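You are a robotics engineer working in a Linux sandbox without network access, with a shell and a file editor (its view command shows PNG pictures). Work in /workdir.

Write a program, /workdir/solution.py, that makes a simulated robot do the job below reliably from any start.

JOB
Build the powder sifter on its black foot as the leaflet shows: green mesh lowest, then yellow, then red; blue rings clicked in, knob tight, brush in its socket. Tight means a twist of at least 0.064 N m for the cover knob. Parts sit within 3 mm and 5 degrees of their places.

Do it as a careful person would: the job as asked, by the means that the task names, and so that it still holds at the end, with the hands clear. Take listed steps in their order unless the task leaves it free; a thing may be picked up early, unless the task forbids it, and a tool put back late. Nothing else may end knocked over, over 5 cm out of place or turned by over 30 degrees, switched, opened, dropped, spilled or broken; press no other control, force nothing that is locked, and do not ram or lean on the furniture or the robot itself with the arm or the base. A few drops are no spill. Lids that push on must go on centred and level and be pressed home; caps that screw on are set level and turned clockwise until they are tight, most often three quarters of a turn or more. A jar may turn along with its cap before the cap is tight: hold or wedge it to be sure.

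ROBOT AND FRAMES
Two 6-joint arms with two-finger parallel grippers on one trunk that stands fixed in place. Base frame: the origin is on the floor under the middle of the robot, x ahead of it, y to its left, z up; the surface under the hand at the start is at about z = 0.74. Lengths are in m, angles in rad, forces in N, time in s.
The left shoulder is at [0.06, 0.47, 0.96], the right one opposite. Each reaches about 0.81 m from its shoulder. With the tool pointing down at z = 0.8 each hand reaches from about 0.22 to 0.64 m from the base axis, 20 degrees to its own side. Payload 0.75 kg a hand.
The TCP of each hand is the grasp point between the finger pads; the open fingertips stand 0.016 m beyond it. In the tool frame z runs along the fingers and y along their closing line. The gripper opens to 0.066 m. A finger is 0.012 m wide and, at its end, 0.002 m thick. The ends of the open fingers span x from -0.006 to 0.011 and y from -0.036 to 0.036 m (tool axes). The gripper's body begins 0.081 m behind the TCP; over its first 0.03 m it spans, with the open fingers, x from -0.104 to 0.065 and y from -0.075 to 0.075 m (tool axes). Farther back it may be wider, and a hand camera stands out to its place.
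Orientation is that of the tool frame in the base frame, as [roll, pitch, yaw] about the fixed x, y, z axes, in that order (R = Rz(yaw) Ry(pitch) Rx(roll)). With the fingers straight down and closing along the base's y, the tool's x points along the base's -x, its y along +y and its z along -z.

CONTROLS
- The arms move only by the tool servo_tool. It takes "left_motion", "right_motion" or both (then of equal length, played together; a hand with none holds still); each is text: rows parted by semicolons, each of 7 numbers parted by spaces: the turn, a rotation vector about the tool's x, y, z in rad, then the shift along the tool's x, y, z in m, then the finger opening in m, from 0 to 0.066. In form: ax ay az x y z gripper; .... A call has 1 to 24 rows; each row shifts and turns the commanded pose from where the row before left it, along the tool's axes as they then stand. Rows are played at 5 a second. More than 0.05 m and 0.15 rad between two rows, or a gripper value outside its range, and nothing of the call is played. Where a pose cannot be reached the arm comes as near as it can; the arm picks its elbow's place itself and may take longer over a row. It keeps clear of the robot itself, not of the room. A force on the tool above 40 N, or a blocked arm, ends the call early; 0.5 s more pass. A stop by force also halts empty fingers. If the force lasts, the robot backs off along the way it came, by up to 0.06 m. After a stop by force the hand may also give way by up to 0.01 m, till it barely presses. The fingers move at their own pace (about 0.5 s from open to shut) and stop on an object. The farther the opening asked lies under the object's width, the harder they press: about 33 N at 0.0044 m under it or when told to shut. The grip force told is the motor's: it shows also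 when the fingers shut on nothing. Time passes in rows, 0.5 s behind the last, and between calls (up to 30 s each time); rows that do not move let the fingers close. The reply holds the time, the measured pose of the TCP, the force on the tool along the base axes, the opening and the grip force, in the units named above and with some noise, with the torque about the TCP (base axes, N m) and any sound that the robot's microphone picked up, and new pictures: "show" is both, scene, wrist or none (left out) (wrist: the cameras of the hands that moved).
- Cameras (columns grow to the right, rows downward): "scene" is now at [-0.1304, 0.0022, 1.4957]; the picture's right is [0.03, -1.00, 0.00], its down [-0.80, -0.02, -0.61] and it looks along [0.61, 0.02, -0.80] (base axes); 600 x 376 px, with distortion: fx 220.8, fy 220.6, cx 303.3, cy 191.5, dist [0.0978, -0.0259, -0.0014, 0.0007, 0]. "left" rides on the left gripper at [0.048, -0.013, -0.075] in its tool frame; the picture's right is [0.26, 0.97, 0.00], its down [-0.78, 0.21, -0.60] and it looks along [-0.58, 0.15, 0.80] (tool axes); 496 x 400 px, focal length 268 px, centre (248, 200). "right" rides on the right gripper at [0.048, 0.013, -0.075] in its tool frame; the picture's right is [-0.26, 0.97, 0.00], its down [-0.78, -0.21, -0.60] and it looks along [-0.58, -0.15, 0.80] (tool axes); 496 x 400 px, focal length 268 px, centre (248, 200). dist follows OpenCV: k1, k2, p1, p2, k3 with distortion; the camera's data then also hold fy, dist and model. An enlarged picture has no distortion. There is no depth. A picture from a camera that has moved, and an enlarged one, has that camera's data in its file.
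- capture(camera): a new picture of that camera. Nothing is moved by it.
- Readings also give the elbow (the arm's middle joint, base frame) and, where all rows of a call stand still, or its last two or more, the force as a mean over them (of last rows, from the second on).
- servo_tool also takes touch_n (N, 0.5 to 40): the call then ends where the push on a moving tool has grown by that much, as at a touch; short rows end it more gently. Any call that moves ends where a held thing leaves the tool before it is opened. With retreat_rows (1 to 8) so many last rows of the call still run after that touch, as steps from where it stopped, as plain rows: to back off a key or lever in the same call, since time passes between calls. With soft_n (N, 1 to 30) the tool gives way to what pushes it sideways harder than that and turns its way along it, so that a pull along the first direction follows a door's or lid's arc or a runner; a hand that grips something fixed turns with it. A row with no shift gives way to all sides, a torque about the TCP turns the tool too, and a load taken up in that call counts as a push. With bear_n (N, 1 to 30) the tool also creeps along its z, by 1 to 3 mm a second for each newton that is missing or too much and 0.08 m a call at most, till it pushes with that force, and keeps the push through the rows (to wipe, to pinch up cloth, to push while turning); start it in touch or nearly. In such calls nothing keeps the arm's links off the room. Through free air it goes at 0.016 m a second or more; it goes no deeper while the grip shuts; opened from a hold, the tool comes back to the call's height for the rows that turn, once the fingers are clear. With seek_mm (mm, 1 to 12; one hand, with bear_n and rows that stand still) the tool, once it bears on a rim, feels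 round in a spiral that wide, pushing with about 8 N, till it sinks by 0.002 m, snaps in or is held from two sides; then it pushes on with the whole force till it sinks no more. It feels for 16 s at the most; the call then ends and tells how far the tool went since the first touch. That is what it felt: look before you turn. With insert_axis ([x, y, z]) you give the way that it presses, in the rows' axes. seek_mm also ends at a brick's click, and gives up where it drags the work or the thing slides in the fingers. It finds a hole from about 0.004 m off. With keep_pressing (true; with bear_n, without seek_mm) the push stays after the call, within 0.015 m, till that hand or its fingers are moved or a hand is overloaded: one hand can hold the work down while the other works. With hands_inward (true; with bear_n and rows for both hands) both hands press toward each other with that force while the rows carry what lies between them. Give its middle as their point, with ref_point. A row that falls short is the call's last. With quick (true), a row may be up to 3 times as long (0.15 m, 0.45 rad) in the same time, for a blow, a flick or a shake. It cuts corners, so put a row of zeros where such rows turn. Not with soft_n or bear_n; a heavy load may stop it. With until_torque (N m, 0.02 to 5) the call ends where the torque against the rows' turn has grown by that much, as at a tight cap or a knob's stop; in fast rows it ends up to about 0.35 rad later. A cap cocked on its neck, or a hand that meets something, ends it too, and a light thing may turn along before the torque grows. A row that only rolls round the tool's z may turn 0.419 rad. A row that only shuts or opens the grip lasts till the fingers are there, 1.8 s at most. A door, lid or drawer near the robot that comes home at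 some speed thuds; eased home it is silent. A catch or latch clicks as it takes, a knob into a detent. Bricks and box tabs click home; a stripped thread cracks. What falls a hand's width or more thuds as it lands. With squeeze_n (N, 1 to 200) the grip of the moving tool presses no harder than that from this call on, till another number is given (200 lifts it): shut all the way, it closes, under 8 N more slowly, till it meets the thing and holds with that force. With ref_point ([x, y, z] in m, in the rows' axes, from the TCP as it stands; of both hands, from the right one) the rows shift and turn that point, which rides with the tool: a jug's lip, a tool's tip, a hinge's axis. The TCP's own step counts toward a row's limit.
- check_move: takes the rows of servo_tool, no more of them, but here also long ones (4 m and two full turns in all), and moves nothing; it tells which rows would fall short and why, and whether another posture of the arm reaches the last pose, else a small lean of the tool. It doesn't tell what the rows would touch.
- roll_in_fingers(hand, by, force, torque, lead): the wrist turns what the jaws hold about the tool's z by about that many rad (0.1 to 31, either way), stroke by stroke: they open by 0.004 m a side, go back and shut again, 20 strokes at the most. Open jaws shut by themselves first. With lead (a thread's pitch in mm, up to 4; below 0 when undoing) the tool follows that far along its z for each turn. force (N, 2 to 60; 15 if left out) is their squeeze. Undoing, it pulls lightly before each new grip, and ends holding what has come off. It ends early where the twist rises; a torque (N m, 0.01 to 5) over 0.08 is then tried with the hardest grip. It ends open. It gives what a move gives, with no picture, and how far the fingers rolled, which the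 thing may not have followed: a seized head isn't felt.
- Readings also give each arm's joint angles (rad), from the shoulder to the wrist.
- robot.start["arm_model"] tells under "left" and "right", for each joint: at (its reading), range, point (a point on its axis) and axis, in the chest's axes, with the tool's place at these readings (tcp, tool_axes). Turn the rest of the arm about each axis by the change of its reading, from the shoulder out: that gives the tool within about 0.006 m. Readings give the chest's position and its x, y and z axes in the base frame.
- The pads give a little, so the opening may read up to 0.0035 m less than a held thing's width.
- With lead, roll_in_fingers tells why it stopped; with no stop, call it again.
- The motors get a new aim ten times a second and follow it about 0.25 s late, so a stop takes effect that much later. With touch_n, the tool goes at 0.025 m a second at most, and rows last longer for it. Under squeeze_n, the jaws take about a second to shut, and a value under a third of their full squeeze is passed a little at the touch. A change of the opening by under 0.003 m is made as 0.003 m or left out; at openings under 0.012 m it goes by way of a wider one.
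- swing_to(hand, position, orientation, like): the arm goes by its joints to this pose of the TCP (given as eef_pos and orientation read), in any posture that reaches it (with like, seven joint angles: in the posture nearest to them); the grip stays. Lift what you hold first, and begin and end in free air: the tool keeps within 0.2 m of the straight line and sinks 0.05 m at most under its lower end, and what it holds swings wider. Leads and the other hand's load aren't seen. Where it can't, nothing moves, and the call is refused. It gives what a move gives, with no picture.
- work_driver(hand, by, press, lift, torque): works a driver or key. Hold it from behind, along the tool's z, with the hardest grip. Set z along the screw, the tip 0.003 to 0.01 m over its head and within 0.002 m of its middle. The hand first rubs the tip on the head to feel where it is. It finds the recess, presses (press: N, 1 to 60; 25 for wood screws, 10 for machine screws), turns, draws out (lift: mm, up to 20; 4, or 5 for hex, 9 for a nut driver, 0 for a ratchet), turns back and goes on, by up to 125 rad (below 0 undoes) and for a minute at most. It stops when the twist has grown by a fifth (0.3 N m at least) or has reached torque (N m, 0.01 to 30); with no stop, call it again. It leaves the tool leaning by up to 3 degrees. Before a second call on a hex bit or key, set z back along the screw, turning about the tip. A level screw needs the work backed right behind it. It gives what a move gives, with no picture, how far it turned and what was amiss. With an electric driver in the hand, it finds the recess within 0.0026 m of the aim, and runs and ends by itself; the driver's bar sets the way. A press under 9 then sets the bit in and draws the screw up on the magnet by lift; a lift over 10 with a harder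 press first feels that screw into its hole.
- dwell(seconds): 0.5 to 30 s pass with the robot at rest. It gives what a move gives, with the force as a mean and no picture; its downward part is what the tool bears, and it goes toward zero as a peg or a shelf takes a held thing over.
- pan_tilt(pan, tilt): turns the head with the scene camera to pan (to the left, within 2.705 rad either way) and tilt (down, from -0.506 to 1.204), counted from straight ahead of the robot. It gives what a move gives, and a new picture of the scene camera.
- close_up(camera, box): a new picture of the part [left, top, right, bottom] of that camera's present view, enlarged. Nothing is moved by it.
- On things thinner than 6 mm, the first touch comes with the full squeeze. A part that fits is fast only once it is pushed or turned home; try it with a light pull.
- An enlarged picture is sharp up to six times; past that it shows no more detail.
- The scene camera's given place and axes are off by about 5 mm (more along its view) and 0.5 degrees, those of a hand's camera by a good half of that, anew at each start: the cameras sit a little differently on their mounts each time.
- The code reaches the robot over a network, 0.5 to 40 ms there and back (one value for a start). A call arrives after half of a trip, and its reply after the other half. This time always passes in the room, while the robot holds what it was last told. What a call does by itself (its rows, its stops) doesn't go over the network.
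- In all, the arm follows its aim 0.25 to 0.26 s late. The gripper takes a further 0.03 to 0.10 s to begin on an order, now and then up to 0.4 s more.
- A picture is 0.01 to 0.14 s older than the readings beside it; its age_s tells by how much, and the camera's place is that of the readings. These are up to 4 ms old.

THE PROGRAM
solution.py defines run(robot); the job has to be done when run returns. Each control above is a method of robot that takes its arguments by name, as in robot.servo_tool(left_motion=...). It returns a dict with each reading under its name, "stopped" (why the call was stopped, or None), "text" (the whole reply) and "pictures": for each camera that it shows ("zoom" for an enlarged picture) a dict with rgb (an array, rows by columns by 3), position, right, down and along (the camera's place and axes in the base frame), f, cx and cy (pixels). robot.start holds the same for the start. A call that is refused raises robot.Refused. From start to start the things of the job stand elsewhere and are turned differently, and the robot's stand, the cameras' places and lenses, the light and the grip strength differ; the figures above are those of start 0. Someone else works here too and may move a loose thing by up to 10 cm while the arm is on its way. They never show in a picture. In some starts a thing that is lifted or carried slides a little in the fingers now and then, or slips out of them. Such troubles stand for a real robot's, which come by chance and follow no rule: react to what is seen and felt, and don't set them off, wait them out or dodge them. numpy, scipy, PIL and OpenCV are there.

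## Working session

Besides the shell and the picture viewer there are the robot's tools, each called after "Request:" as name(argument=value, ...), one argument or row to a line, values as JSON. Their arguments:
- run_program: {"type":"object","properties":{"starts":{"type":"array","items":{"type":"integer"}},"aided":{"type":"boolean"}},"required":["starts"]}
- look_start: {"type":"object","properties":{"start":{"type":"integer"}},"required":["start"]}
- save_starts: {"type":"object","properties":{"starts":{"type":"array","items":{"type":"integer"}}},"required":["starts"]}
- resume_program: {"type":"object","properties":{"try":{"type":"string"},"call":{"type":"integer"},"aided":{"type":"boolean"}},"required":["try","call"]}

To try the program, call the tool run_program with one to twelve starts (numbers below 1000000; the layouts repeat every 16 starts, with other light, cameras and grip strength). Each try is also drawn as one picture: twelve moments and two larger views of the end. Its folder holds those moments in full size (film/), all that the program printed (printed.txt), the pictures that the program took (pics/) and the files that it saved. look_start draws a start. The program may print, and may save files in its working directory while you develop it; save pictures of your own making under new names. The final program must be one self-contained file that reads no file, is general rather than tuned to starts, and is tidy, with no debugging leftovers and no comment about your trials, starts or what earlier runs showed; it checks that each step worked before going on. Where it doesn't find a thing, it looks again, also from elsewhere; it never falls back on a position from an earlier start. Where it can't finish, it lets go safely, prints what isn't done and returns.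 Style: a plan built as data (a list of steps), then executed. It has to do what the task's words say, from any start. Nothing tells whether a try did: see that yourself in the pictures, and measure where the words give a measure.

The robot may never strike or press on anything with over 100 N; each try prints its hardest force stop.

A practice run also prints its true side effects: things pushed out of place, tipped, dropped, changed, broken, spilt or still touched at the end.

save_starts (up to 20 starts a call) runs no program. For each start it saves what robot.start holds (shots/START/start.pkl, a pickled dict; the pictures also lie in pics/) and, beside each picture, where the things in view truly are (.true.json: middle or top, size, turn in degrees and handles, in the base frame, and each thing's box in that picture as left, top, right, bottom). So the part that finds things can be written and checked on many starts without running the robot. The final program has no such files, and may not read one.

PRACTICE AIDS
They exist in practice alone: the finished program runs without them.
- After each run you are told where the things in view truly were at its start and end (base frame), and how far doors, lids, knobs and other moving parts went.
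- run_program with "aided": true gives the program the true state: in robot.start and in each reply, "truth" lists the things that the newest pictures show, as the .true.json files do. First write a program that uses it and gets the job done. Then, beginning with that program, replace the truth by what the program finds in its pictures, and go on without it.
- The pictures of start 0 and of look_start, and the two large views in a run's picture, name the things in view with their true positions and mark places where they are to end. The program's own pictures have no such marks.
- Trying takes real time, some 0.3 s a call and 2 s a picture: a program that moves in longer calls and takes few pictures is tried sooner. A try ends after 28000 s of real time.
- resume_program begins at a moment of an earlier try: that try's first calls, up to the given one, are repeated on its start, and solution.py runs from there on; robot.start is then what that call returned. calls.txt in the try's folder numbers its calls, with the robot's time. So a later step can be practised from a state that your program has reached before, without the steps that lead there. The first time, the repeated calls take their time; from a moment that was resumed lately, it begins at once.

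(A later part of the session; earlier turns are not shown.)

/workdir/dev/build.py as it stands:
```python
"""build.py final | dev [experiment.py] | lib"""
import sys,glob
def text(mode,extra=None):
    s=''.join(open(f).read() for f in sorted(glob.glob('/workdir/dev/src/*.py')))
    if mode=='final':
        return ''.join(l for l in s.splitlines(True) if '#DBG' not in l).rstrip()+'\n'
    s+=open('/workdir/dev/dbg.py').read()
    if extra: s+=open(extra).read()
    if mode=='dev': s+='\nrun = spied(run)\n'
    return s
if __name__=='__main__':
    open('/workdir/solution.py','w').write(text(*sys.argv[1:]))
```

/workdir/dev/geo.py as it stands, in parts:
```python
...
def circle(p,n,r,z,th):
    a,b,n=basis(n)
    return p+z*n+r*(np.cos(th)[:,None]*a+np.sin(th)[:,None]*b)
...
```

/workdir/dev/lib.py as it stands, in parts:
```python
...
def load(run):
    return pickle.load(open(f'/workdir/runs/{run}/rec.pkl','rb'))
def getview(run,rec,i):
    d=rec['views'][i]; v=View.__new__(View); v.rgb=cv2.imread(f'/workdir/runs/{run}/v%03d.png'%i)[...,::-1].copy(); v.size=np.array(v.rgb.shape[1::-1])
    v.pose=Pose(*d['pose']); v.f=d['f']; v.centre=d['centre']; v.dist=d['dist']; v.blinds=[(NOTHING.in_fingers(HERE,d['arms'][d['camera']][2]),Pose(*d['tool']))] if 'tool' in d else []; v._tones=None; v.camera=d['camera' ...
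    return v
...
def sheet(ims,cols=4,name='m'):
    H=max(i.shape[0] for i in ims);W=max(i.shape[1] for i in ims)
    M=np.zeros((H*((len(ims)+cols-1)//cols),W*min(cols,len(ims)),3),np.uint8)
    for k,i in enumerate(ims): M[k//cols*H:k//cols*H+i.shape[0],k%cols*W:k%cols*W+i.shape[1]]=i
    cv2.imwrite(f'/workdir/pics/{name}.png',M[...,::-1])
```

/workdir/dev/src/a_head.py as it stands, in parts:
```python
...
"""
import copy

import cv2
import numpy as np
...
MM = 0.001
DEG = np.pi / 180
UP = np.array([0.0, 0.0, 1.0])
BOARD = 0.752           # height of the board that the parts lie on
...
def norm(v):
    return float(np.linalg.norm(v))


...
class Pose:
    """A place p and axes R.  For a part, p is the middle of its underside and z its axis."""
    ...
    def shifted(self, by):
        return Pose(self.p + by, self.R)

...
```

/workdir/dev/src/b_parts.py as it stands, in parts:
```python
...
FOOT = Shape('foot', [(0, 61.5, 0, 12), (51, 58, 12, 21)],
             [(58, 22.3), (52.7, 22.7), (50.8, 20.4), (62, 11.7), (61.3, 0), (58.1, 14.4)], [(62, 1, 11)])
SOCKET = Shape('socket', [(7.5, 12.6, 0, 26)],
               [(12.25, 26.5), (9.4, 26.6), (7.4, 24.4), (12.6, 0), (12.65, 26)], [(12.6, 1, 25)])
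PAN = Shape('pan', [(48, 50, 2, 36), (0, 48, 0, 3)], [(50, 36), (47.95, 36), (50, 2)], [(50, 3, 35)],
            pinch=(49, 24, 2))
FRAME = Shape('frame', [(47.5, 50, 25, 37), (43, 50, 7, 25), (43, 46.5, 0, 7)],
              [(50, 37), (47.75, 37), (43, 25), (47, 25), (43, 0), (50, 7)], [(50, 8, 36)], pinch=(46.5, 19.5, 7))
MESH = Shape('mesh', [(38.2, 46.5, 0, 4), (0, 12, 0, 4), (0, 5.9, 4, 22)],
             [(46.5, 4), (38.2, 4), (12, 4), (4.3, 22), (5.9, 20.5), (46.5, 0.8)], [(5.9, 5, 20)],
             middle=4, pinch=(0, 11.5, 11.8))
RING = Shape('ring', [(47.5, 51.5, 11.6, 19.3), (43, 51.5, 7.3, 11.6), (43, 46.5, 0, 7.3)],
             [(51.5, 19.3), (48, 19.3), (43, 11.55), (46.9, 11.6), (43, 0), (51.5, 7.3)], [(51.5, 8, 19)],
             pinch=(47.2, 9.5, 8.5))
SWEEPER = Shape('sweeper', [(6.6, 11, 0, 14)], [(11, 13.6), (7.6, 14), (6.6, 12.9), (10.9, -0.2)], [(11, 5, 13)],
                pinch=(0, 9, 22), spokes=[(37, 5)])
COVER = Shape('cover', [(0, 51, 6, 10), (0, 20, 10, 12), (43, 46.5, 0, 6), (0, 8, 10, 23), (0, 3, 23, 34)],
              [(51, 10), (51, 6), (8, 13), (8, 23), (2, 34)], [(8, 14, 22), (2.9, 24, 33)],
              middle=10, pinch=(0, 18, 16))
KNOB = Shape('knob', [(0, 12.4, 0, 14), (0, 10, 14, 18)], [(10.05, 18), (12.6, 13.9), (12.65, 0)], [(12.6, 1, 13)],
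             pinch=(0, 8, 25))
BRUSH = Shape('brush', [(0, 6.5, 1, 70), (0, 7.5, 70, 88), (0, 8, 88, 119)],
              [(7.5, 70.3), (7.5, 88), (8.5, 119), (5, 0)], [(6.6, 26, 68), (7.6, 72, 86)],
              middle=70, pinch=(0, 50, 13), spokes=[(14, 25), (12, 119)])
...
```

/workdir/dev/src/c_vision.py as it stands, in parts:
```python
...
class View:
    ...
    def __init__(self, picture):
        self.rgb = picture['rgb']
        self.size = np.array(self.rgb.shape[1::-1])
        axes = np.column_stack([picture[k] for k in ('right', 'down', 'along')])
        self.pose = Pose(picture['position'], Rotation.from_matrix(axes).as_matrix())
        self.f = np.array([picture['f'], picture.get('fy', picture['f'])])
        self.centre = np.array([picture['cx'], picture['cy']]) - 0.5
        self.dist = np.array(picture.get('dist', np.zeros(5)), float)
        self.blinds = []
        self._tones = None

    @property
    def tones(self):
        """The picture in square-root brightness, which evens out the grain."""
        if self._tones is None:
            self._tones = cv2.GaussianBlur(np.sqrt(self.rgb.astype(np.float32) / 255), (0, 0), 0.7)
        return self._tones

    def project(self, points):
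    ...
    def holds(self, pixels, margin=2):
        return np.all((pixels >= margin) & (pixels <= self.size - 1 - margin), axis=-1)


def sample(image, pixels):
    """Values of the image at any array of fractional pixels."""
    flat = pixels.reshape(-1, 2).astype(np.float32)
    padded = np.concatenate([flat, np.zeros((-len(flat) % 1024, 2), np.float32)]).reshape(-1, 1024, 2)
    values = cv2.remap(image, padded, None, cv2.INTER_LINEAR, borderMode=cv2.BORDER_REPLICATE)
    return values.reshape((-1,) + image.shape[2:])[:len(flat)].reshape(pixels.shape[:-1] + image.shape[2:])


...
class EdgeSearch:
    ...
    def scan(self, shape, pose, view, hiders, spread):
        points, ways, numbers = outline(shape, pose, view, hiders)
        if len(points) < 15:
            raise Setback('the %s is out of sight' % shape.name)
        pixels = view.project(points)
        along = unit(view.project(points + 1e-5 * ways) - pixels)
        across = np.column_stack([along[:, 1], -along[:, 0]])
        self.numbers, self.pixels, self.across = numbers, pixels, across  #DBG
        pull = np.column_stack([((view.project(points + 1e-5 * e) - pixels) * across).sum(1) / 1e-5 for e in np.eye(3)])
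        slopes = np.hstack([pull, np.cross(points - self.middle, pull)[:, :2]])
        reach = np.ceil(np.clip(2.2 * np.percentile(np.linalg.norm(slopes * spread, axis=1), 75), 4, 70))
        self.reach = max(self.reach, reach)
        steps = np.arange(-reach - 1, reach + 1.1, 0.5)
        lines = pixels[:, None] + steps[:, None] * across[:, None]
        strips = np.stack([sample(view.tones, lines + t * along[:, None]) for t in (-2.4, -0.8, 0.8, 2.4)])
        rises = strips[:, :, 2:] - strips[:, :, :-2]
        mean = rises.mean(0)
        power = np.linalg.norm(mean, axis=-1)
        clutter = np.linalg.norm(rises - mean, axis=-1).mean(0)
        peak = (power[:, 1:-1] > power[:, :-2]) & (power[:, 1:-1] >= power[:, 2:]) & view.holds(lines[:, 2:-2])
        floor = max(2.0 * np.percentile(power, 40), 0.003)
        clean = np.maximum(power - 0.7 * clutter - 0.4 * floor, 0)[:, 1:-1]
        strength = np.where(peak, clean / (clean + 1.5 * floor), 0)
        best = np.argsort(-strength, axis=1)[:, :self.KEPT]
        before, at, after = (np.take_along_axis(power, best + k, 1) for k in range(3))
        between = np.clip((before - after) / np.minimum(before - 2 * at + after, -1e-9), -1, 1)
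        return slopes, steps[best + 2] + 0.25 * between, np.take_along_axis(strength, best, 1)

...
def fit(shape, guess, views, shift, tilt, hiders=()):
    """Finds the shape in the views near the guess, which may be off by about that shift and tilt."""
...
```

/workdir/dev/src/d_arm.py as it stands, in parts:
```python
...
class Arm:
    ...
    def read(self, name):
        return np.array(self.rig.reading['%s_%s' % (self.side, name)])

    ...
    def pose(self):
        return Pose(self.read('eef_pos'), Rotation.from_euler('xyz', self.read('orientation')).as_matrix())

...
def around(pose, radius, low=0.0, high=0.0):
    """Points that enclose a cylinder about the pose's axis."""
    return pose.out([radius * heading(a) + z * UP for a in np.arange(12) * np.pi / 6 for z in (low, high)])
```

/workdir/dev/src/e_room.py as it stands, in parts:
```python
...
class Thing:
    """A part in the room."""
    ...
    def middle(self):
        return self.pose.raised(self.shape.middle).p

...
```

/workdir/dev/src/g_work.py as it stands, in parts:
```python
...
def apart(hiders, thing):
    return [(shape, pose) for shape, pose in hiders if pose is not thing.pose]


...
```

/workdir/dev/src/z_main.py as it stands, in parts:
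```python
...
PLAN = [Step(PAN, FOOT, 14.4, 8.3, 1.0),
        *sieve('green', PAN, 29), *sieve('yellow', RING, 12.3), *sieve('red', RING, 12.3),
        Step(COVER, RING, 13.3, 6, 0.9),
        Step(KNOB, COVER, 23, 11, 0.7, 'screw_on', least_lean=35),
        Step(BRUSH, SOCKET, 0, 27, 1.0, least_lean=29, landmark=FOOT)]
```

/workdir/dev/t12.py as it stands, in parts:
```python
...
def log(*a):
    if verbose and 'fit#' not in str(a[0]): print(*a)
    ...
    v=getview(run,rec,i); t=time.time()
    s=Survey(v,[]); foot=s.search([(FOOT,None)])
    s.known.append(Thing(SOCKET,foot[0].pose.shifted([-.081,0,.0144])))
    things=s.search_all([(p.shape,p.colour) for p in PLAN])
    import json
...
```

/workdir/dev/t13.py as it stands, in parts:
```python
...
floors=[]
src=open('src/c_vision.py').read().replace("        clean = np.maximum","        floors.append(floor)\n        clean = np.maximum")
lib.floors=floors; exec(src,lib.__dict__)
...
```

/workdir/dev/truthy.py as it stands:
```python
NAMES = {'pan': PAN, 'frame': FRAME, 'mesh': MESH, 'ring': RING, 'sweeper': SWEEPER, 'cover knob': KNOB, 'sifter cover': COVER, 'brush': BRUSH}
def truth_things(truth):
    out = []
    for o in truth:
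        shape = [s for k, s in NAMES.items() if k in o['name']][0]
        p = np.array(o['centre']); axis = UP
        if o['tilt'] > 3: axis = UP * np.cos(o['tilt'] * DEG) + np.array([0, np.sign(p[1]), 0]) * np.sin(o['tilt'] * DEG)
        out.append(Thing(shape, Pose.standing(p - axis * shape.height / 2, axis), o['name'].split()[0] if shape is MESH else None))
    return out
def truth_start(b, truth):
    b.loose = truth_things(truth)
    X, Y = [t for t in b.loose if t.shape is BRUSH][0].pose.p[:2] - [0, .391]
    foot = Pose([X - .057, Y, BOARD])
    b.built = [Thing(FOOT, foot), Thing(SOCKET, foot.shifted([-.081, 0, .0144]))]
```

```bash
cd /workdir/dev; python - <<'E'
p='src/c_vision.py'; s=open(p).read()
s=s.replace('''        self._tones = None

    @property
    def tones(self):
        """The picture in square-root brightness, which evens out the grain."""
        if self._tones is None:
            self._tones = cv2.GaussianBlur(np.sqrt(self.rgb.astype(np.float32) / 255), (0, 0), 0.7)
        return self._tones
''','''
    @cached_property
    def tones(self):
        """The picture in square-root brightness, which evens out the grain."""
        return cv2.GaussianBlur(np.sqrt(self.rgb.astype(np.float32) / 255), (0, 0), 0.7)

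    @cached_property
    def grain(self):
        return np.percentile(np.linalg.norm(self.tones[::3, 2:] - self.tones[::3, :-2], axis=-1), 40) / 2
''')
s=s.replace("floor = max(2.0 * np.percentile(power, 40), 0.003)","floor = max(min(2.0 * np.percentile(power, 40), 5.0 * view.grain), 0.003)")
open(p,'w').write(s)
p='src/a_head.py'; s=open(p).read()
s=s.replace("import copy\n","import copy\nfrom functools import cached_property\n")
open(p,'w').write(s)
E
cat > src/f_survey.py <<'E'


# ------------------------------------------------------------------ survey

class Chart:
    """A view laid out on a level plane, without the cells that known things cover."""
    CORNER, CELL, CELLS = np.array([0.14, -0.72]), 1.5 * MM, (460, 920)

    def __init__(self, view, level, known):
        self.places = np.dstack([np.moveaxis(np.indices(self.CELLS), 0, -1) * self.CELL + self.CORNER,
                                 np.full(self.CELLS, level)])
        pixels = view.project(self.places)
        self.rgb = sample(cv2.GaussianBlur(view.rgb.astype(np.float32), (0, 0), 0.8), pixels)
        shown = np.ones(view.rgb.shape[:2], np.float32)
        for thing in known:
            corners = view.project(around(thing.pose, 1.04 * thing.shape.radius + 2 * MM, 0, thing.shape.height))
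            cv2.fillConvexPoly(shown, cv2.convexHull(np.clip(corners, -9999, 9999).astype(np.int32)), 0)
        self.free = sample(shown, pixels) * view.holds(pixels)

    def mean(self, values, inner, outer, wave=np.ones_like):
        """The mean over an annulus about each cell, weighted by a function of the angle."""
        half = int(outer / self.CELL)
        x, y = (np.indices((2 * half + 1,) * 2) - half) * self.CELL
        ring = (np.hypot(x, y) >= inner) & (np.hypot(x, y) <= outer)
        kernel = ring * wave(np.arctan2(y, x)) / ring.sum()
        return cv2.filter2D(np.float32(values * self.free), -1, np.float32(kernel), borderType=cv2.BORDER_CONSTANT)

    def tinted(self, weights, inner, outer):
        tint = self.rgb @ weights / (self.rgb.sum(-1) + 25)
        usual = np.percentile(tint[self.free > 0], 88)
        return self.mean(np.clip((tint - usual - 0.05) / 0.08, 0, 1), inner, outer)

    def standing_out(self, light, inner, outer):
        """How much a patch of that size is lighter than all round it."""
        size = int(3.4 * outer / self.CELL) | 1
        lighter = np.clip(cv2.morphologyEx(light, cv2.MORPH_TOPHAT, np.ones((size, size), np.uint8)) - 0.15, 0, 0.4)
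        return self.mean(lighter, inner, outer) - 1.5 * self.mean(lighter, 1.5 * outer, 1.5 * outer + 0.016)

    def roundness(self, inner, outer):
        across, along = (cv2.Sobel(np.sqrt(self.rgb), cv2.CV_32F, *order) for order in ((0, 1), (1, 0)))
        power = (across ** 2 + along ** 2).sum(-1)
        power += 12 * np.median(power[self.free > 0]) + 1e-6
        return (self.mean((across ** 2 - along ** 2).sum(-1) / power, inner, outer, lambda a: np.cos(2 * a))
                + self.mean(2 * (across * along).sum(-1) / power, inner, outer, lambda a: np.sin(2 * a)))

    def evidence(self, shape, colour):
        """How much each cell looks like the middle of such a part."""
        if shape is MESH:
            return self.tinted({'green': (-1, 1, 0), 'yellow': (0, 1, -1), 'red': (1, -1, 0)}[colour], 0.036, 0.05)
        if shape is RING:
            return self.tinted((-1, 0, 1), 0.04, 0.056)
        if shape is BRUSH:
            return self.tinted((1, -1, 0), 0, 0.018)
        if shape is SWEEPER:
            return self.standing_out(np.log(self.rgb.min(-1) + 10), 0.006, 0.012)
        if shape in (FOOT, KNOB):
            return self.standing_out(-np.log(self.rgb.max(-1) + 10), 0, shape.radius)
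        return self.roundness(0.044, 0.055)

    def peaks(self, evidence, spacing, count):
        """The places with the most evidence, at least that far apart."""
        places = []
        while len(places) < count and evidence.max() > 0.04:
            top = np.unravel_index(evidence.argmax(), evidence.shape)
            log('   evidence', evidence.max())  #DBG
            places.append(self.places[top])
            cv2.circle(evidence, (int(top[1]), int(top[0])), int(spacing / self.CELL), 0, -1)
        return places


def search(view, kinds, known):
    """Finds in the view what it can of the listed kinds (shape, colour), which may look alike."""
    kinds, options, things = list(kinds), [], []
    hiders = [(thing.shape, thing.pose) for thing in known]
    for shape, colour in dict.fromkeys(kinds):
        height = {BRUSH: 0.048, RING: 0.014}.get(shape, shape.middle)
        chart = Chart(view, BOARD + height, known)
        spread = np.array([1, 1, 0.4]) * (0.008 if shape is BRUSH else min(0.3 * shape.radius, 0.007))
        tilt = (0.5 if shape in (FOOT, BRUSH) else 8) * DEG
        for place in chart.peaks(chart.evidence(shape, colour), 0.03, len(kinds) + 2) if chart.free.any() else ():
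            try:
                found = fit(shape, Pose(place - height * UP), [view], spread, tilt, hiders)
            except Setback:
                continue
            log('   option', shape.name, place[:2], found.pose.p, '%.0f deg %.2f n %d' % (found.pose.tilt / DEG, found.score, found.count))  #DBG
            options.append(((found.score - 0.33) * found.count, Thing(shape, found.pose, colour)))
    for merit, thing in sorted(options, key=lambda option: -option[0]):
        alone = all(norm(thing.middle[:2] - other.middle[:2]) > 0.8 * (thing.shape.radius + other.shape.radius)
                    for other in things)
        if merit > 0 and alone and (thing.shape, thing.colour) in kinds:
            kinds.remove((thing.shape, thing.colour))
            things.append(thing)
    return things


def survey(view, kinds, known):
    """As search, for any kinds; the plainest are found first and then no longer mislead."""
    things = []
    for alike in ([MESH], [RING], [BRUSH], [FRAME, PAN, COVER], [KNOB], [SWEEPER]):
        things += search(view, [kind for kind in kinds if kind[0] in alike], known + things)
    return things
E
python - <<'E'
s=open('/workdir/dev/t12.py').read()
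s=s.replace("s=Survey(v,[]); foot=s.search([(FOOT,None)])","foot=search(v,[(FOOT,None)],[])").replace("    s.known.append(Thing(SOCKET,foot[0].pose.shifted([-.081,0,.0144])))\n","").replace("things=s.search_all([(p.shape,p.colour) for p in PLAN])","things=survey(v,[(p.shape,p.colour) for p in PLAN],foot+[Thing(SOCKET,foot[0].pose.shifted([-.081,0,.0144]))])")
open('/workdir/dev/t12.py','w').write(s)
E
sed -i 's/ v._tones=None;//' lib.py
python t12.py -v 016_start2 | grep -v evidence; python t12.py 016_start{0,1,3,4,5}
```

```text
   option foot [ 0.5105 -0.021 ] [ 0.5286 -0.0253  0.7542] 0 deg 0.34 n 382
   option foot [ 0.539  -0.0315] [ 0.5315 -0.0255  0.7602] 0 deg 0.54 n 384
   option foot [ 0.515 -0.051] [ 0.5251 -0.0361  0.7529] 0 deg 0.17 n 383
   option mesh [ 0.3335 -0.108 ] [ 0.3332 -0.1067  0.7568] 0 deg 0.65 n 228
   option mesh [ 0.608 -0.45 ] [ 0.6031 -0.4504  0.7527] 5 deg 0.33 n 194
   option mesh [ 0.617  -0.3015] [ 0.6123 -0.3018  0.7528] 5 deg 0.33 n 193
   option mesh [ 0.617 -0.168] [ 0.6142 -0.1645  0.7523] 4 deg 0.31 n 195
   option mesh [ 0.317  -0.1425] [ 0.3151 -0.1423  0.7519] 9 deg 0.15 n 233
   option mesh [ 0.3635 -0.474 ] [ 0.3615 -0.4714  0.7566] 1 deg 0.71 n 222
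   option mesh [ 0.3875 -0.4425] [ 0.387  -0.4421  0.7521] 3 deg 0.14 n 221
   option mesh [ 0.3335 -0.498 ] [ 0.3341 -0.5012  0.7525] 7 deg 0.16 n 227
   option mesh [ 0.3575 -0.438 ] [ 0.3536 -0.4403  0.7519] 15 deg 0.13 n 226
   option mesh [ 0.3575 -0.5175] [ 0.3463 -0.5129  0.751 ] 6 deg 0.14 n 224
   option mesh [ 0.3425 -0.2535] [ 0.3403 -0.2516  0.7567] 1 deg 0.59 n 228
   option mesh [ 0.3515 -0.2145] [ 0.3481 -0.2025  0.7516] 7 deg 0.16 n 225
   option mesh [ 0.3215 -0.2865] [ 0.3386 -0.2873  0.7544] 3 deg 0.18 n 226
   option mesh [ 0.3785 -0.228 ] [ 0.3611 -0.2234  0.7507] 5 deg 0.15 n 223
   option mesh [ 0.305 -0.261] [ 0.2953 -0.2629  0.7511] 12 deg 0.16 n 236
   option ring [ 0.5885 -0.4395] [ 0.5854 -0.437   0.7576] 1 deg 0.62 n 284
   option ring [ 0.5975 -0.294 ] [ 0.5946 -0.2921  0.7573] 1 deg 0.63 n 286
   option ring [ 0.599  -0.1635] [ 0.5949 -0.1625  0.757 ] 1 deg 0.64 n 286
   option ring [ 0.659  -0.2265] [ 0.6637 -0.2214  0.7532] 4 deg 0.16 n 267
   option ring [ 0.6455 -0.369 ] [ 0.6488 -0.3595  0.7526] 7 deg 0.17 n 267
   option brush [0.5855 0.363 ] [0.5958 0.3689 0.756 ] 0 deg 0.57 n 55
   option brush [0.6125 0.3765] [0.6038 0.373  0.7502] 0 deg 0.53 n 55
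   option brush [0.5585 0.3495] [0.5516 0.3465 0.7505] 0 deg 0.22 n 54
   option pan [0.332 0.081] [0.33   0.0802 0.7543] 1 deg 0.45 n 219
   option pan [0.347 0.234] [0.3628 0.2351 0.7541] 8 deg 0.31 n 215
   option pan [0.3755 0.2445] [0.3772 0.2431 0.7527] 2 deg 0.40 n 213
   option pan [0.299  0.0795] [0.3159 0.0816 0.7534] 7 deg 0.26 n 221
   option pan [0.4685 0.246 ] [0.4703 0.2482 0.752 ] 2 deg 0.29 n 199
   option pan [0.602 0.111] [0.5966 0.1111 0.7553] 1 deg 0.44 n 185
   option pan [0.5645 0.1065] [0.5625 0.1048 0.7519] 3 deg 0.29 n 189
   option frame [0.3305 0.0825] [0.3252 0.079  0.7594] 1 deg 0.48 n 348
   option frame [0.3455 0.234 ] [0.3604 0.2337 0.7537] 6 deg 0.24 n 341
   option frame [0.374  0.2445] [0.3717 0.2398 0.7588] 0 deg 0.51 n 331
   option frame [0.4685 0.246 ] [0.4697 0.2479 0.7516] 2 deg 0.24 n 303
   option frame [0.299  0.0795] [0.3153 0.0771 0.7553] 7 deg 0.23 n 366
   option frame [0.6005 0.111 ] [0.6005 0.1122 0.7515] 2 deg 0.26 n 277
   option frame [0.563  0.1065] [0.5627 0.106  0.7521] 1 deg 0.21 n 284
   option cover [0.347 0.084] [0.3471 0.0845 0.753 ] 1 deg 0.39 n 172
   option cover [0.365  0.2415] [0.3788 0.2433 0.7545] 9 deg 0.35 n 171
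   option cover [0.3935 0.252 ] [0.3958 0.2531 0.7519] 1 deg 0.33 n 168
   option cover [0.317  0.0795] [0.3315 0.08   0.7552] 9 deg 0.29 n 176
   option cover [0.6275 0.1155] [0.6286 0.1159 0.7501] 2 deg 0.35 n 152
   option cover [0.5885 0.111 ] [0.5921 0.1085 0.7527] 2 deg 0.31 n 155
   option cover [0.4925 0.2565] [0.4909 0.2571 0.7541] 1 deg 0.38 n 163
   option knob [ 0.4625 -0.3915] [ 0.4629 -0.3903  0.7519] 5 deg 0.27 n 47
   option knob [ 0.218 -0.408] [ 0.2192 -0.4079  0.752 ] 4 deg 0.20 n 59
   option knob [ 0.431 -0.024] [ 0.4285 -0.0219  0.7518] 3 deg 0.13 n 48
   option sweeper [ 0.62   -0.2295] [ 0.6203 -0.2271  0.7519] 1 deg 0.12 n 49
   option sweeper [ 0.5915 -0.363 ] [ 0.5929 -0.3604  0.752 ] 3 deg 0.14 n 54
   option sweeper [ 0.2165 -0.6405] [ 0.2176 -0.637   0.7517] 1 deg 0.16 n 58
   option sweeper [ 0.5615 -0.1005] [ 0.5592 -0.098   0.7517] 2 deg 0.11 n 51
   option sweeper [ 0.575 -0.225] [ 0.5759 -0.2274  0.7522] 1 deg 0.11 n 54
016_start2 3.7s 11 foot [ 0.5315 -0.0255  0.7602] bias [ -6. -16.   5.] ['MISSING sweeper [0.666  0.4352]', 'MISSING sweeper [0.483 0.44 ]', 'frame d[  31. -192.    7.] tilt 0/11', 'MISSING sweeper [ 0.489 -0.184]', 'MISSING knob [ 0.474 -0.375]']
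016_start0 3.8s 12 foot [ 0.4995 -0.1226  0.7577] bias [ 10. -13.   3.] ['pan d[-18. 125.  -3.] tilt 2/0', 'MISSING sweeper [ 0.293 -0.086]', 'MISSING sweeper [0.451  0.3497]', 'MISSING sweeper [ 0.44  -0.273]', 'cover d[   0. -129.   -3.] tilt 2/0', 'MISSING knob [ 0.468 -0.418]']
016_start1 3.7s 14 foot [ 0.5133 -0.0152  0.7551] bias [-13.  -7.  -5.] ['sweeper d[ -1. 243.   5.] tilt 3/0', 'frame d[-10.  -7.   9.] tilt 3/0', 'sweeper d[172. 773.   5.] tilt 3/0', 'brush d[-13.  -7.   8.] tilt 0/0', 'knob d[-6.  2.  6.] tilt 3/0']Traceback (most recent call last):
  File "/workdir/dev/t12.py", line 15, in <module>
    things=survey(v,[(p.shape,p.colour) for p in PLAN],foot+[Thing(SOCKET,foot[0].pose.shifted([-.081,0,.0144]))])
                                                                          ~~~~^^^
IndexError: list index out of range
```

```bash
cd /workdir/dev; cat > t14.py <<'E'
from lib import *
run=sys.argv[1]; v=getview(run,load(run),8)
out=[]
for shape,col,h in ((FOOT,None,.015),(KNOB,None,.01),(SWEEPER,None,.014),(FRAME,None,.012)):
    c=Chart(v,BOARD+h,[]); e=c.evidence(shape,col) if shape is not FRAME else c.roundness(.04,.06)
    im=np.clip(c.rgb*0.6+np.clip(e/e.max(),0,1)[...,None]*np.array([255,0,255]),0,255).astype(np.uint8)[::-1,::-1].copy()
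    cv2.putText(im,'%s %.2f'%(shape.name,e.max()),(5,20),0,.7,(0,255,0),2); out.append(im)
sheet(out,2)
E
python t14.py 016_start3
```

```text
(no output)
```

View /workdir/pics/m.png

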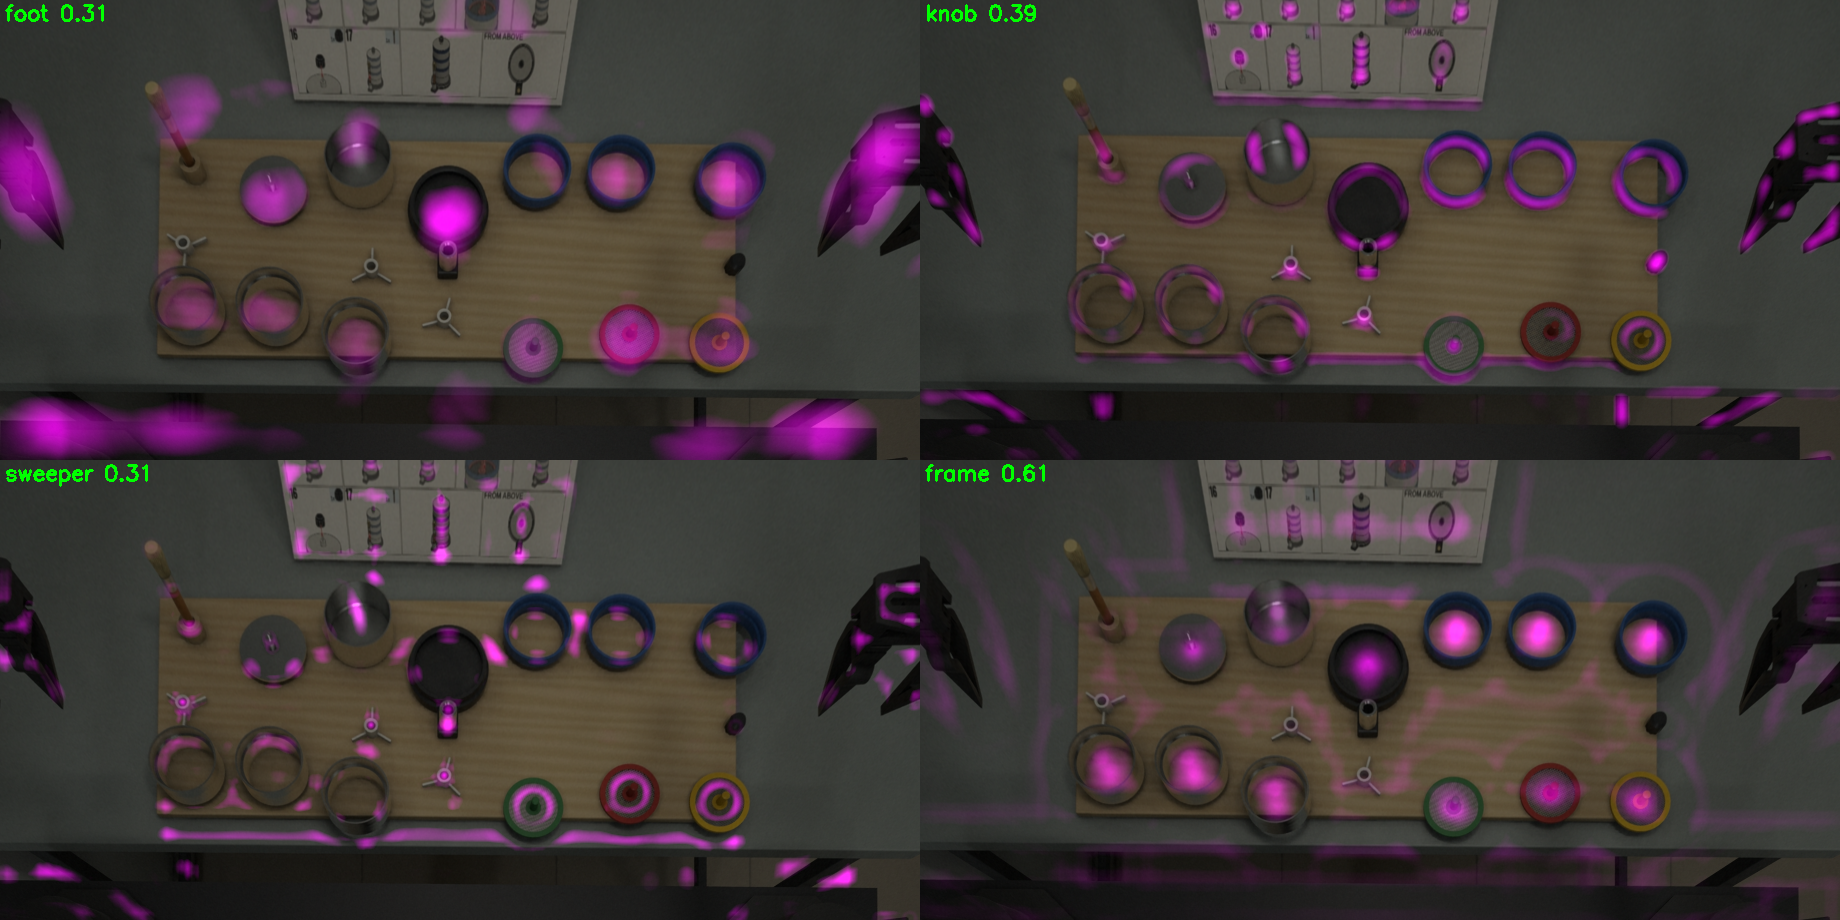

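```bash
cd /workdir/dev; python - <<'E'
p='src/f_survey.py'; s=open(p).read()
a=s.index("    def standing_out"); b=s.index("    def roundness")
s=s[:a]+'''    def standing_out(self, tones, sign, inner, outer):
        """How much lighter, or with a negative sign darker, a patch is than what lies round it."""
        usual = cv2.medianBlur(np.uint8(tones), int((3 * outer + 0.03) / self.CELL) | 1)
        contrast = np.clip(3 * (sign * np.log((tones + 10) / (usual + 10.0)) - 0.15), 0, 1)
        return self.mean(contrast, inner, outer) - self.mean(contrast, 1.5 * outer, 1.5 * outer + 0.016)

'''+s[b:]
s=s.replace('''            return self.standing_out(np.log(self.rgb.min(-1) + 10), 0.006, 0.012)
        if shape in (FOOT, KNOB):
            return self.standing_out(-np.log(self.rgb.max(-1) + 10), 0, shape.radius)
        return self.roundness(0.044, 0.055)''','''            return self.standing_out(self.rgb.min(-1), 1, 0.006, 0.012) * np.maximum(self.roundness(0.004, 0.015), 0)
        if shape in (FOOT, KNOB):
            return (self.standing_out(self.rgb.max(-1), -1, 0, shape.radius)
                    * np.maximum(self.roundness(0.8 * shape.radius, shape.radius + 0.008), 0))
        return self.roundness(0.04, 0.06)''')
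s=s.replace("height = {BRUSH: 0.048, RING: 0.014}.get(shape, shape.middle)","height = {BRUSH: 0.048, MESH: 0.004, COVER: 0.01}.get(shape, min(0.7 * shape.height, 0.018))")
s=s.replace("(0.008 if shape is BRUSH else min(0.3 * shape.radius, 0.007))","np.clip(0.25 * shape.height + 0.08 * shape.radius, 0.004, 0.01)")
s=s.replace("chart.peaks(chart.evidence(shape, colour), 0.03, len(kinds) + 2)","chart.peaks(chart.evidence(shape, colour), shape.radius + 0.02, len(kinds) + 2)")
s=s.replace("evidence.max() > 0.04","evidence.max() > 0.02")
open(p,'w').write(s)
E
python t12.py -v 016_start0 | grep -v "evidence 0.0"|cut -c1-100; python t12.py 016_start{1,2,3,4,5}
```

```text
   evidence 0.5919995
   evidence 0.14184292
   evidence 0.12337208
   option foot [ 0.503  -0.1215] [ 0.4988 -0.1225  0.7585] 1 deg 0.67 n 392
   option foot [ 0.596 -0.528] [ 0.6006 -0.5405  0.7469] 0 deg 0.36 n 351
   option foot [ 0.557 -0.381] [ 0.5658 -0.392   0.7459] 0 deg 0.36 n 366
   evidence 0.53781027
   evidence 0.279328
   evidence 0.21233864
   evidence 0.20410645
   evidence 0.12514964
   option mesh [ 0.3005 -0.225 ] [ 0.3008 -0.2237  0.7547] 0 deg 0.77 n 235
   option mesh [ 0.614 -0.552] [ 0.6101 -0.5506  0.753 ] 4 deg 0.42 n 195
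   option mesh [ 0.5795 -0.399 ] [ 0.5772 -0.3964  0.7526] 4 deg 0.42 n 198
   option mesh [ 0.581 -0.267] [ 0.5791 -0.2641  0.7537] 8 deg 0.41 n 196
   option mesh [ 0.686  -0.5655] [ 0.6906 -0.5661  0.7531] 9 deg 0.12 n 186
   evidence 0.64817303
   evidence 0.13426703
   evidence 0.11995453
   evidence 0.11578113
   evidence 0.111608215
   option mesh [ 0.3815 -0.546 ] [ 0.3805 -0.5446  0.7545] 0 deg 0.84 n 220
   option mesh [ 0.299 -0.225] [ 0.3008 -0.2237  0.7548] 0 deg 0.77 n 235
   option mesh [ 0.3335 -0.48  ] [ 0.3205 -0.4857  0.7513] 8 deg 0.17 n 229
   option mesh [ 0.3005 -0.5385] [ 0.3059 -0.5348  0.7524] 12 deg 0.17 n 231
   option mesh [ 0.3995 -0.4665] [ 0.3928 -0.4619  0.7512] 7 deg 0.13 n 217
   evidence 0.67755705
   evidence 0.124787666
   evidence 0.12430485
   evidence 0.120589025
   evidence 0.118120715
   option mesh [ 0.3155 -0.3735] [ 0.3152 -0.3713  0.7542] 0 deg 0.76 n 233
   option mesh [0.6185 0.2475] [0.6127 0.2478 0.7508] 5 deg 0.14 n 195
   option mesh [0.587  0.3225] [0.5789 0.3163 0.7504] 1 deg 0.16 n 196
   option mesh [ 0.2585 -0.315 ] [ 0.265  -0.3099  0.7522] 8 deg 0.18 n 239
   option mesh [ 0.2345 -0.3765] [ 0.2528 -0.3657  0.7525] 10 deg 0.16 n 242
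   evidence 0.84267926
   evidence 0.7633916
   evidence 0.74285525
   evidence 0.32999906
   evidence 0.32281354
   option ring [ 0.596  -0.5385] [ 0.5952 -0.5364  0.7559] 1 deg 0.77 n 283
   option ring [ 0.5615 -0.39  ] [ 0.5592 -0.3883  0.7563] 1 deg 0.77 n 291
   option ring [ 0.563 -0.261] [ 0.5606 -0.2595  0.7559] 1 deg 0.78 n 291
   option ring [ 0.623 -0.324] [ 0.6337 -0.3183  0.7546] 6 deg 0.20 n 273
   option ring [ 0.6215 -0.453 ] [ 0.6263 -0.4472  0.7524] 1 deg 0.19 n 273
   evidence 0.3401871
   evidence 0.1852891
   option brush [0.5645 0.27  ] [0.5652 0.2705 0.7549] 0 deg 0.72 n 54
   option brush [0.539 0.261] [0.538  0.2611 0.752 ] 0 deg 0.34 n 54
   option brush [0.59  0.279] [0.5866 0.2788 0.7513] 0 deg 0.38 n 54
   evidence 0.6072186
   evidence 0.5814016
   evidence 0.56138456
   evidence 0.4483739
   evidence 0.38625365
   evidence 0.2814651
   evidence 0.25347894
   option pan [0.335  0.0165] [0.3451 0.015  0.752 ] 2 deg 0.59 n 217
   option pan [0.335 0.144] [0.3465 0.1453 0.753 ] 3 deg 0.54 n 216
   option pan [0.3335 0.27  ] [0.3455 0.2737 0.7529] 2 deg 0.51 n 217
   option pan [0.551 0.141] [0.5447 0.1373 0.7497] 2 deg 0.37 n 191
   option pan [0.5495 0.0135] [0.5615 0.0125 0.7575] 1 deg 0.65 n 189
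   option pan [0.6785 0.075 ] [0.6728 0.0731 0.7513] 3 deg 0.32 n 176
   option pan [ 0.7175 -0.267 ] [ 0.713  -0.2793  0.7516] 12 deg 0.28 n 172
   evidence 0.6072186
   evidence 0.5814016
   evidence 0.56138456
   evidence 0.4483739
   evidence 0.38625365
   evidence 0.2814651
   evidence 0.25347894
   option frame [0.335  0.0165] [0.3391 0.0142 0.7581] 1 deg 0.66 n 345
   option frame [0.335 0.144] [0.3402 0.1424 0.7579] 1 deg 0.65 n 341
   option frame [0.3335 0.27  ] [0.341  0.2705 0.758 ] 1 deg 0.64 n 338
   option frame [0.551 0.141] [0.544  0.1371 0.7493] 2 deg 0.25 n 287
   option frame [0.5495 0.0135] [0.5616 0.0125 0.757 ] 1 deg 0.44 n 287
   option frame [0.6785 0.075 ] [0.6841 0.0723 0.7513] 10 deg 0.26 n 268
   option frame [ 0.7175 -0.267 ] [ 0.7202 -0.2552  0.7522] 10 deg 0.25 n 259
   evidence 0.605194
   evidence 0.5848676
   evidence 0.5615785
   evidence 0.442749
   evidence 0.39571738
   evidence 0.27948892
   evidence 0.25179613
   option cover [0.3395 0.0165] [0.3467 0.0144 0.7521] 9 deg 0.42 n 174
   option cover [0.3395 0.1455] [0.3475 0.1447 0.7526] 9 deg 0.45 n 174
   option cover [0.3395 0.273 ] [0.3485 0.2749 0.7526] 9 deg 0.45 n 172
   option cover [0.5585 0.1425] [0.5638 0.1413 0.7558] 0 deg 0.53 n 157
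   option cover [0.557  0.0135] [0.56   0.011  0.7517] 2 deg 0.40 n 155
   option cover [0.6815 0.075 ] [0.6908 0.0668 0.7519] 15 deg 0.30 n 148
   option cover [ 0.728 -0.27 ] [ 0.7359 -0.2776  0.7536] 10 deg 0.26 n 146
   evidence 0.52315086
   evidence 0.23014049
   evidence 0.22676155
   option knob [ 0.473  -0.4305] [ 0.4792 -0.435   0.7526] 2 deg 0.72 n 45
   option knob [ 0.692  -0.1185] [ 0.6935 -0.1197  0.7521] 4 deg 0.45 n 42
   option knob [ 0.4055 -0.12  ] [ 0.4118 -0.1193  0.7529] 4 deg 0.37 n 37
   evidence 0.44831932
   evidence 0.40212682
   evidence 0.22220896
   evidence 0.15163586
   evidence 0.13589162
   option sweeper [ 0.4595 -0.2955] [ 0.4572 -0.2942  0.7517] 1 deg 0.65 n 54
   option sweeper [ 0.299 -0.102] [ 0.2974 -0.1013  0.7518] 1 deg 0.68 n 58
   option sweeper [ 0.1805 -0.6975] [ 0.1809 -0.6932  0.7514] 1 deg 0.15 n 60
   option sweeper [ 0.578  -0.6675] [ 0.5757 -0.6694  0.752 ] 3 deg 0.31 n 54
   option sweeper [0.473 0.342] [0.4715 0.3411 0.7517] 2 deg 0.42 n 53
016_start0 3.8s 16 foot [ 0.4988 -0.1225  0.7585] bias [ 10. -13.   4.] ['sweeper d[10.  1.  2.] til
016_start1 3.6s 16 foot [ 0.5295 -0.0166  0.743 ] bias [-12.  -7.  -6.] ['brush d[-14.  -7.   9.] tilt 0/0', 'knob d[-6.  2.  7.] tilt 2/0']
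016_start2 3.4s 14 foot [ 0.5301 -0.0254  0.7616] bias [ -7. -16.   6.] ['MISSING pan [0.6   0.125]', 'sweeper d[-175.    2.   -5.] tilt 0/24', 'sweeper d[  5. -11.  -7.] tilt 0/0', 'knob d[ 4. -6. -5.] tilt 3/0']
016_start3 3.5s 15 foot [ 0.528  -0.0132  0.7401] bias [-16.  -3.  -7.] ['MISSING pan [0.6   0.125]', 'sweeper d[ -4. -12.   7.] tilt 3/0', 'sweeper d[-11.  -1.   7.] tilt 3/0', 'brush d[-7. -9. 10.] tilt 0/0', 'knob d[-10.   9.   8.] tilt 3/0']
016_start4 3.4s 16 foot [ 0.5517 -0.0021  0.7588] bias [15.  8.  3.] ['sweeper d[ 0. 12. -3.] tilt 1/0', 'frame d[-8.  1.  6.] tilt 1/0', 'sweeper d[-2.  5. -1.] tilt 8/18']
016_start5 3.5s 16 foot [ 0.5375 -0.1111  0.7412] bias [-4. -1. -8.] ['sweeper d[-4.  0.  6.] tilt 5/20', 'cover d[-13.  -2.   8.] tilt 2/0', 'brush d[-9. -4.  6.] tilt 0/0', 'ring d[-17.  12.  13.] tilt 10/9', 'knob d[254. 236.   7.] tilt 2/0']
```

```bash
cd /workdir/dev; python - <<'E'
p='src/f_survey.py'; s=open(p).read()
s=s.replace('''    def tinted(self, weights, inner, outer):
        tint = self.rgb @ weights / (self.rgb.sum(-1) + 25)
''','''    def tinted(self, colour, inner, outer):
        strong, weak = self.CHANNELS[colour]
        tint = (self.rgb[..., strong].min(-1) - self.rgb[..., weak].max(-1)) / (self.rgb.sum(-1) + 25)
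''')
s=s.replace("usual = np.percentile(tint[self.free > 0], 88)","usual = max(np.percentile(tint[self.free > 0], 88), 0)")
s=s.replace("self.tinted({'green': (-1, 1, 0), 'yellow': (0, 1, -1), 'red': (1, -1, 0)}[colour], 0.036","self.tinted(colour, 0.036")
s=s.replace("self.tinted((-1, 0, 1), 0.04","self.tinted('blue', 0.04").replace("self.tinted((1, -1, 0), 0,","self.tinted('red', 0,")
s=s.replace('''(460, 920)
''','''(460, 920)
    CHANNELS = {'red': ([0], [1, 2]), 'green': ([1], [0, 2]), 'blue': ([2], [0, 1]), 'yellow': ([0, 1], [2])}
''')
s=s.replace("places.append(self.places[top])","places.append((evidence[top], self.places[top]))")
s=s.replace("for place in chart.peaks(","for weight, place in chart.peaks(")
s=s.replace("options.append(((found.score - 0.33) * found.count,","options.append((weight * (found.score - 0.33) * found.count,")
s=s.replace("            log('   evidence', evidence.max())  #DBG\n","").replace("log('   option', shape.name,","log('   option', shape.name, '%.2f' % weight,")
open(p,'w').write(s)
E
python t12.py -v 016_start{2,3,5} | grep -E "option (pan|knob|sweep|cover)|start" |cut -c1-160
```

```text
   option pan 0.47 [0.3665 0.24  ] [0.3769 0.2431 0.7531] 2 deg 0.40 n 213
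   option pan 0.44 [0.3425 0.0825] [0.3336 0.0795 0.7491] 2 deg 0.45 n 218
   option pan 0.32 [0.482 0.252] [0.4713 0.2486 0.7509] 2 deg 0.29 n 199
   option pan 0.32 [0.338 0.438] [0.3388 0.4323 0.7563] 11 deg 0.46 n 218
   option pan 0.28 [0.5825 0.111 ] [0.5944 0.1106 0.7608] 29 deg 0.32 n 184
   option pan 0.21 [ 0.7595 -0.1575] [ 0.7526 -0.1636  0.7508] 7 deg 0.26 n 168
   option pan 0.21 [0.707 0.18 ] [0.71   0.1826 0.7502] 4 deg 0.25 n 173
   option cover 0.47 [0.371 0.243] [0.3788 0.2433 0.7545] 9 deg 0.35 n 171
   option cover 0.45 [0.347 0.084] [0.3467 0.0844 0.7536] 1 deg 0.40 n 172
   option cover 0.32 [0.488 0.255] [0.4894 0.2564 0.756 ] 0 deg 0.38 n 163
   option cover 0.31 [0.3425 0.4425] [0.3435 0.4378 0.7528] 10 deg 0.31 n 174
   option cover 0.29 [0.59  0.111] [0.5922 0.1085 0.7527] 2 deg 0.31 n 155
   option cover 0.21 [ 0.7685 -0.1575] [ 0.7729 -0.144   0.7523] 9 deg 0.28 n 145
   option cover 0.21 [0.716 0.18 ] [0.7279 0.1866 0.7546] 11 deg 0.24 n 147
   option knob 0.47 [ 0.4655 -0.3945] [ 0.4715 -0.3975  0.7527] 3 deg 0.63 n 47
   option knob 0.24 [ 0.7595 -0.0075] [ 0.7594 -0.0083  0.7521] 2 deg 0.47 n 42
   option knob 0.22 [ 0.728  -0.0105] [ 0.7263 -0.0111  0.7519] 3 deg 0.40 n 41
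   option sweeper 0.41 [0.4865 0.426 ] [0.4841 0.424  0.7515] 0 deg 0.59 n 53
   option sweeper 0.34 [ 0.4895 -0.2115] [ 0.4862 -0.2111  0.7515] 0 deg 0.60 n 54
   option sweeper 0.14 [0.623 0.114] [0.6273 0.1146 0.7526] 5 deg 0.24 n 54
   option sweeper 0.13 [ 0.2135 -0.63  ] [ 0.2118 -0.6264  0.7514] 2 deg 0.18 n 58
   option sweeper 0.10 [0.215  0.5805] [0.2141 0.5811 0.752 ] 2 deg 0.20 n 59
016_start2 4.0s 14 foot [ 0.5301 -0.0254  0.7616] bias [ -7. -16.   6.] ['MISSING pan [0.6   0.125]', 'sweeper d[-175.    2.   -5.] tilt 0/24', 'sweeper d[  4. 
   option pan 0.42 [0.3515 0.2475] [0.3638 0.2471 0.7513] 2 deg 0.32 n 215
   option pan 0.38 [0.3545 0.3705] [0.3634 0.3737 0.7533] 2 deg 0.30 n 215
   option pan 0.36 [0.5375 0.246 ] [0.5284 0.245  0.7492] 2 deg 0.30 n 192
   option pan 0.36 [0.3245 0.1245] [0.3266 0.1248 0.7453] 2 deg 0.37 n 218
   option pan 0.22 [ 0.722  -0.1485] [ 0.7092 -0.1531  0.75  ] 3 deg 0.26 n 172
   option pan 0.22 [0.563 0.12 ] [0.5723 0.1202 0.7549] 23 deg 0.25 n 188
   option pan 0.18 [0.7235 0.1815] [0.7206 0.1868 0.7535] 11 deg 0.27 n 172
   option cover 0.42 [0.3575 0.249 ] [0.3665 0.2472 0.7524] 4 deg 0.29 n 170
   option cover 0.38 [0.362  0.3735] [0.3686 0.3751 0.7516] 5 deg 0.31 n 170
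   option cover 0.37 [0.545 0.249] [0.5546 0.2527 0.7485] 2 deg 0.39 n 156
   option cover 0.36 [0.329 0.126] [0.3366 0.1272 0.7536] 3 deg 0.37 n 173
   option cover 0.22 [0.569  0.1215] [0.5716 0.116  0.7516] 3 deg 0.26 n 157
   option cover 0.22 [ 0.731 -0.15 ] [ 0.7332 -0.1577  0.7526] 6 deg 0.25 n 145
   option cover 0.18 [0.728  0.1815] [0.7395 0.1889 0.7536] 14 deg 0.25 n 147
   option knob 0.42 [ 0.434 -0.444] [ 0.4365 -0.4464  0.7526] 3 deg 0.41 n 45
   option knob 0.21 [ 0.7115 -0.0015] [ 0.709  -0.004   0.7516] 1 deg 0.35 n 41
   option knob 0.19 [0.6185 0.096 ] [0.6197 0.0933 0.7522] 1 deg 0.18 n 43
   option sweeper 0.37 [0.47  0.387] [0.4669 0.3861 0.7515] 3 deg 0.52 n 53
   option sweeper 0.34 [ 0.359  -0.0075] [ 0.3561 -0.007   0.7517] 4 deg 0.51 n 56
   option sweeper 0.33 [0.434  0.1035] [0.4316 0.1027 0.7516] 3 deg 0.52 n 55
   option sweeper 0.23 [0.6005 0.1215] [0.6037 0.1215 0.7525] 3 deg 0.18 n 53
   option sweeper 0.12 [ 0.2    -0.5985] [ 0.1984 -0.5964  0.7517] 2 deg 0.20 n 59
016_start3 3.9s 15 foot [ 0.528  -0.0132  0.7401] bias [-16.  -3.  -7.] ['MISSING pan [0.6   0.125]', 'sweeper d[ -4. -12.   7.] tilt 3/0', 'sweeper d[-11.  -1.
   option pan 0.51 [0.3635 0.024 ] [0.3678 0.0224 0.7545] 2 deg 0.39 n 215
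   option pan 0.44 [0.3155 0.186 ] [0.3319 0.1868 0.7469] 1 deg 0.46 n 218
   option pan 0.40 [0.5795 0.174 ] [0.5717 0.1694 0.7487] 1 deg 0.39 n 186
   option pan 0.34 [0.329  0.3435] [0.3348 0.3442 0.7423] 10 deg 0.42 n 217
   option pan 0.28 [0.5705 0.024 ] [0.5938 0.0239 0.7441] 1 deg 0.45 n 184
   option pan 0.23 [ 0.6965 -0.306 ] [ 0.6838 -0.3109  0.7505] 7 deg 0.27 n 167
   option pan 0.19 [ 0.6995 -0.057 ] [ 0.6894 -0.0498  0.7504] 3 deg 0.28 n 175
   option cover 0.51 [0.368 0.024] [0.3786 0.0227 0.7573] 20 deg 0.35 n 174
   option cover 0.44 [0.32   0.1875] [0.331  0.1848 0.7522] 4 deg 0.28 n 174
   option cover 0.40 [0.587  0.1755] [0.5921 0.1765 0.752 ] 2 deg 0.47 n 154
   option cover 0.34 [0.3335 0.348 ] [0.3353 0.3485 0.754 ] 18 deg 0.29 n 176
   option cover 0.28 [0.578 0.024] [0.5813 0.0211 0.7508] 4 deg 0.30 n 154
   option cover 0.23 [ 0.7055 -0.309 ] [ 0.7077 -0.3177  0.7527] 5 deg 0.27 n 147
   option cover 0.19 [0.7175 0.024 ] [0.7177 0.0296 0.752 ] 4 deg 0.26 n 147
   option knob 0.49 [ 0.449  -0.3885] [ 0.4525 -0.3909  0.7527] 3 deg 0.48 n 46
   option knob 0.22 [ 0.431 -0.108] [ 0.4414 -0.1101  0.7532] 4 deg 0.30 n 41
   option knob 0.20 [ 0.7145 -0.162 ] [ 0.714  -0.1617  0.7519] 2 deg 0.52 n 42
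   option sweeper 0.35 [0.4805 0.177 ] [0.477  0.1775 0.7515] 3 deg 0.54 n 54
   option sweeper 0.29 [ 0.347  -0.1305] [ 0.3443 -0.1295  0.7516] 4 deg 0.59 n 57
   option sweeper 0.13 [0.2705 0.237 ] [0.2751 0.2397 0.7525] 2 deg 0.18 n 59
   option sweeper 0.11 [0.4955 0.3405] [0.4931 0.3375 0.7516] 5 deg 0.43 n 53
   option sweeper 0.11 [0.2705 0.141 ] [0.2751 0.1434 0.7524] 4 deg 0.17 n 59
016_start5 3.7s 16 foot [ 0.5375 -0.1111  0.7412] bias [-5. -1. -8.] ['sweeper d[-3.  0.  6.] tilt 5/20', 'cover d[-12.  -2.   8.] tilt 2/0', 'brush d[-12.  -5.
```

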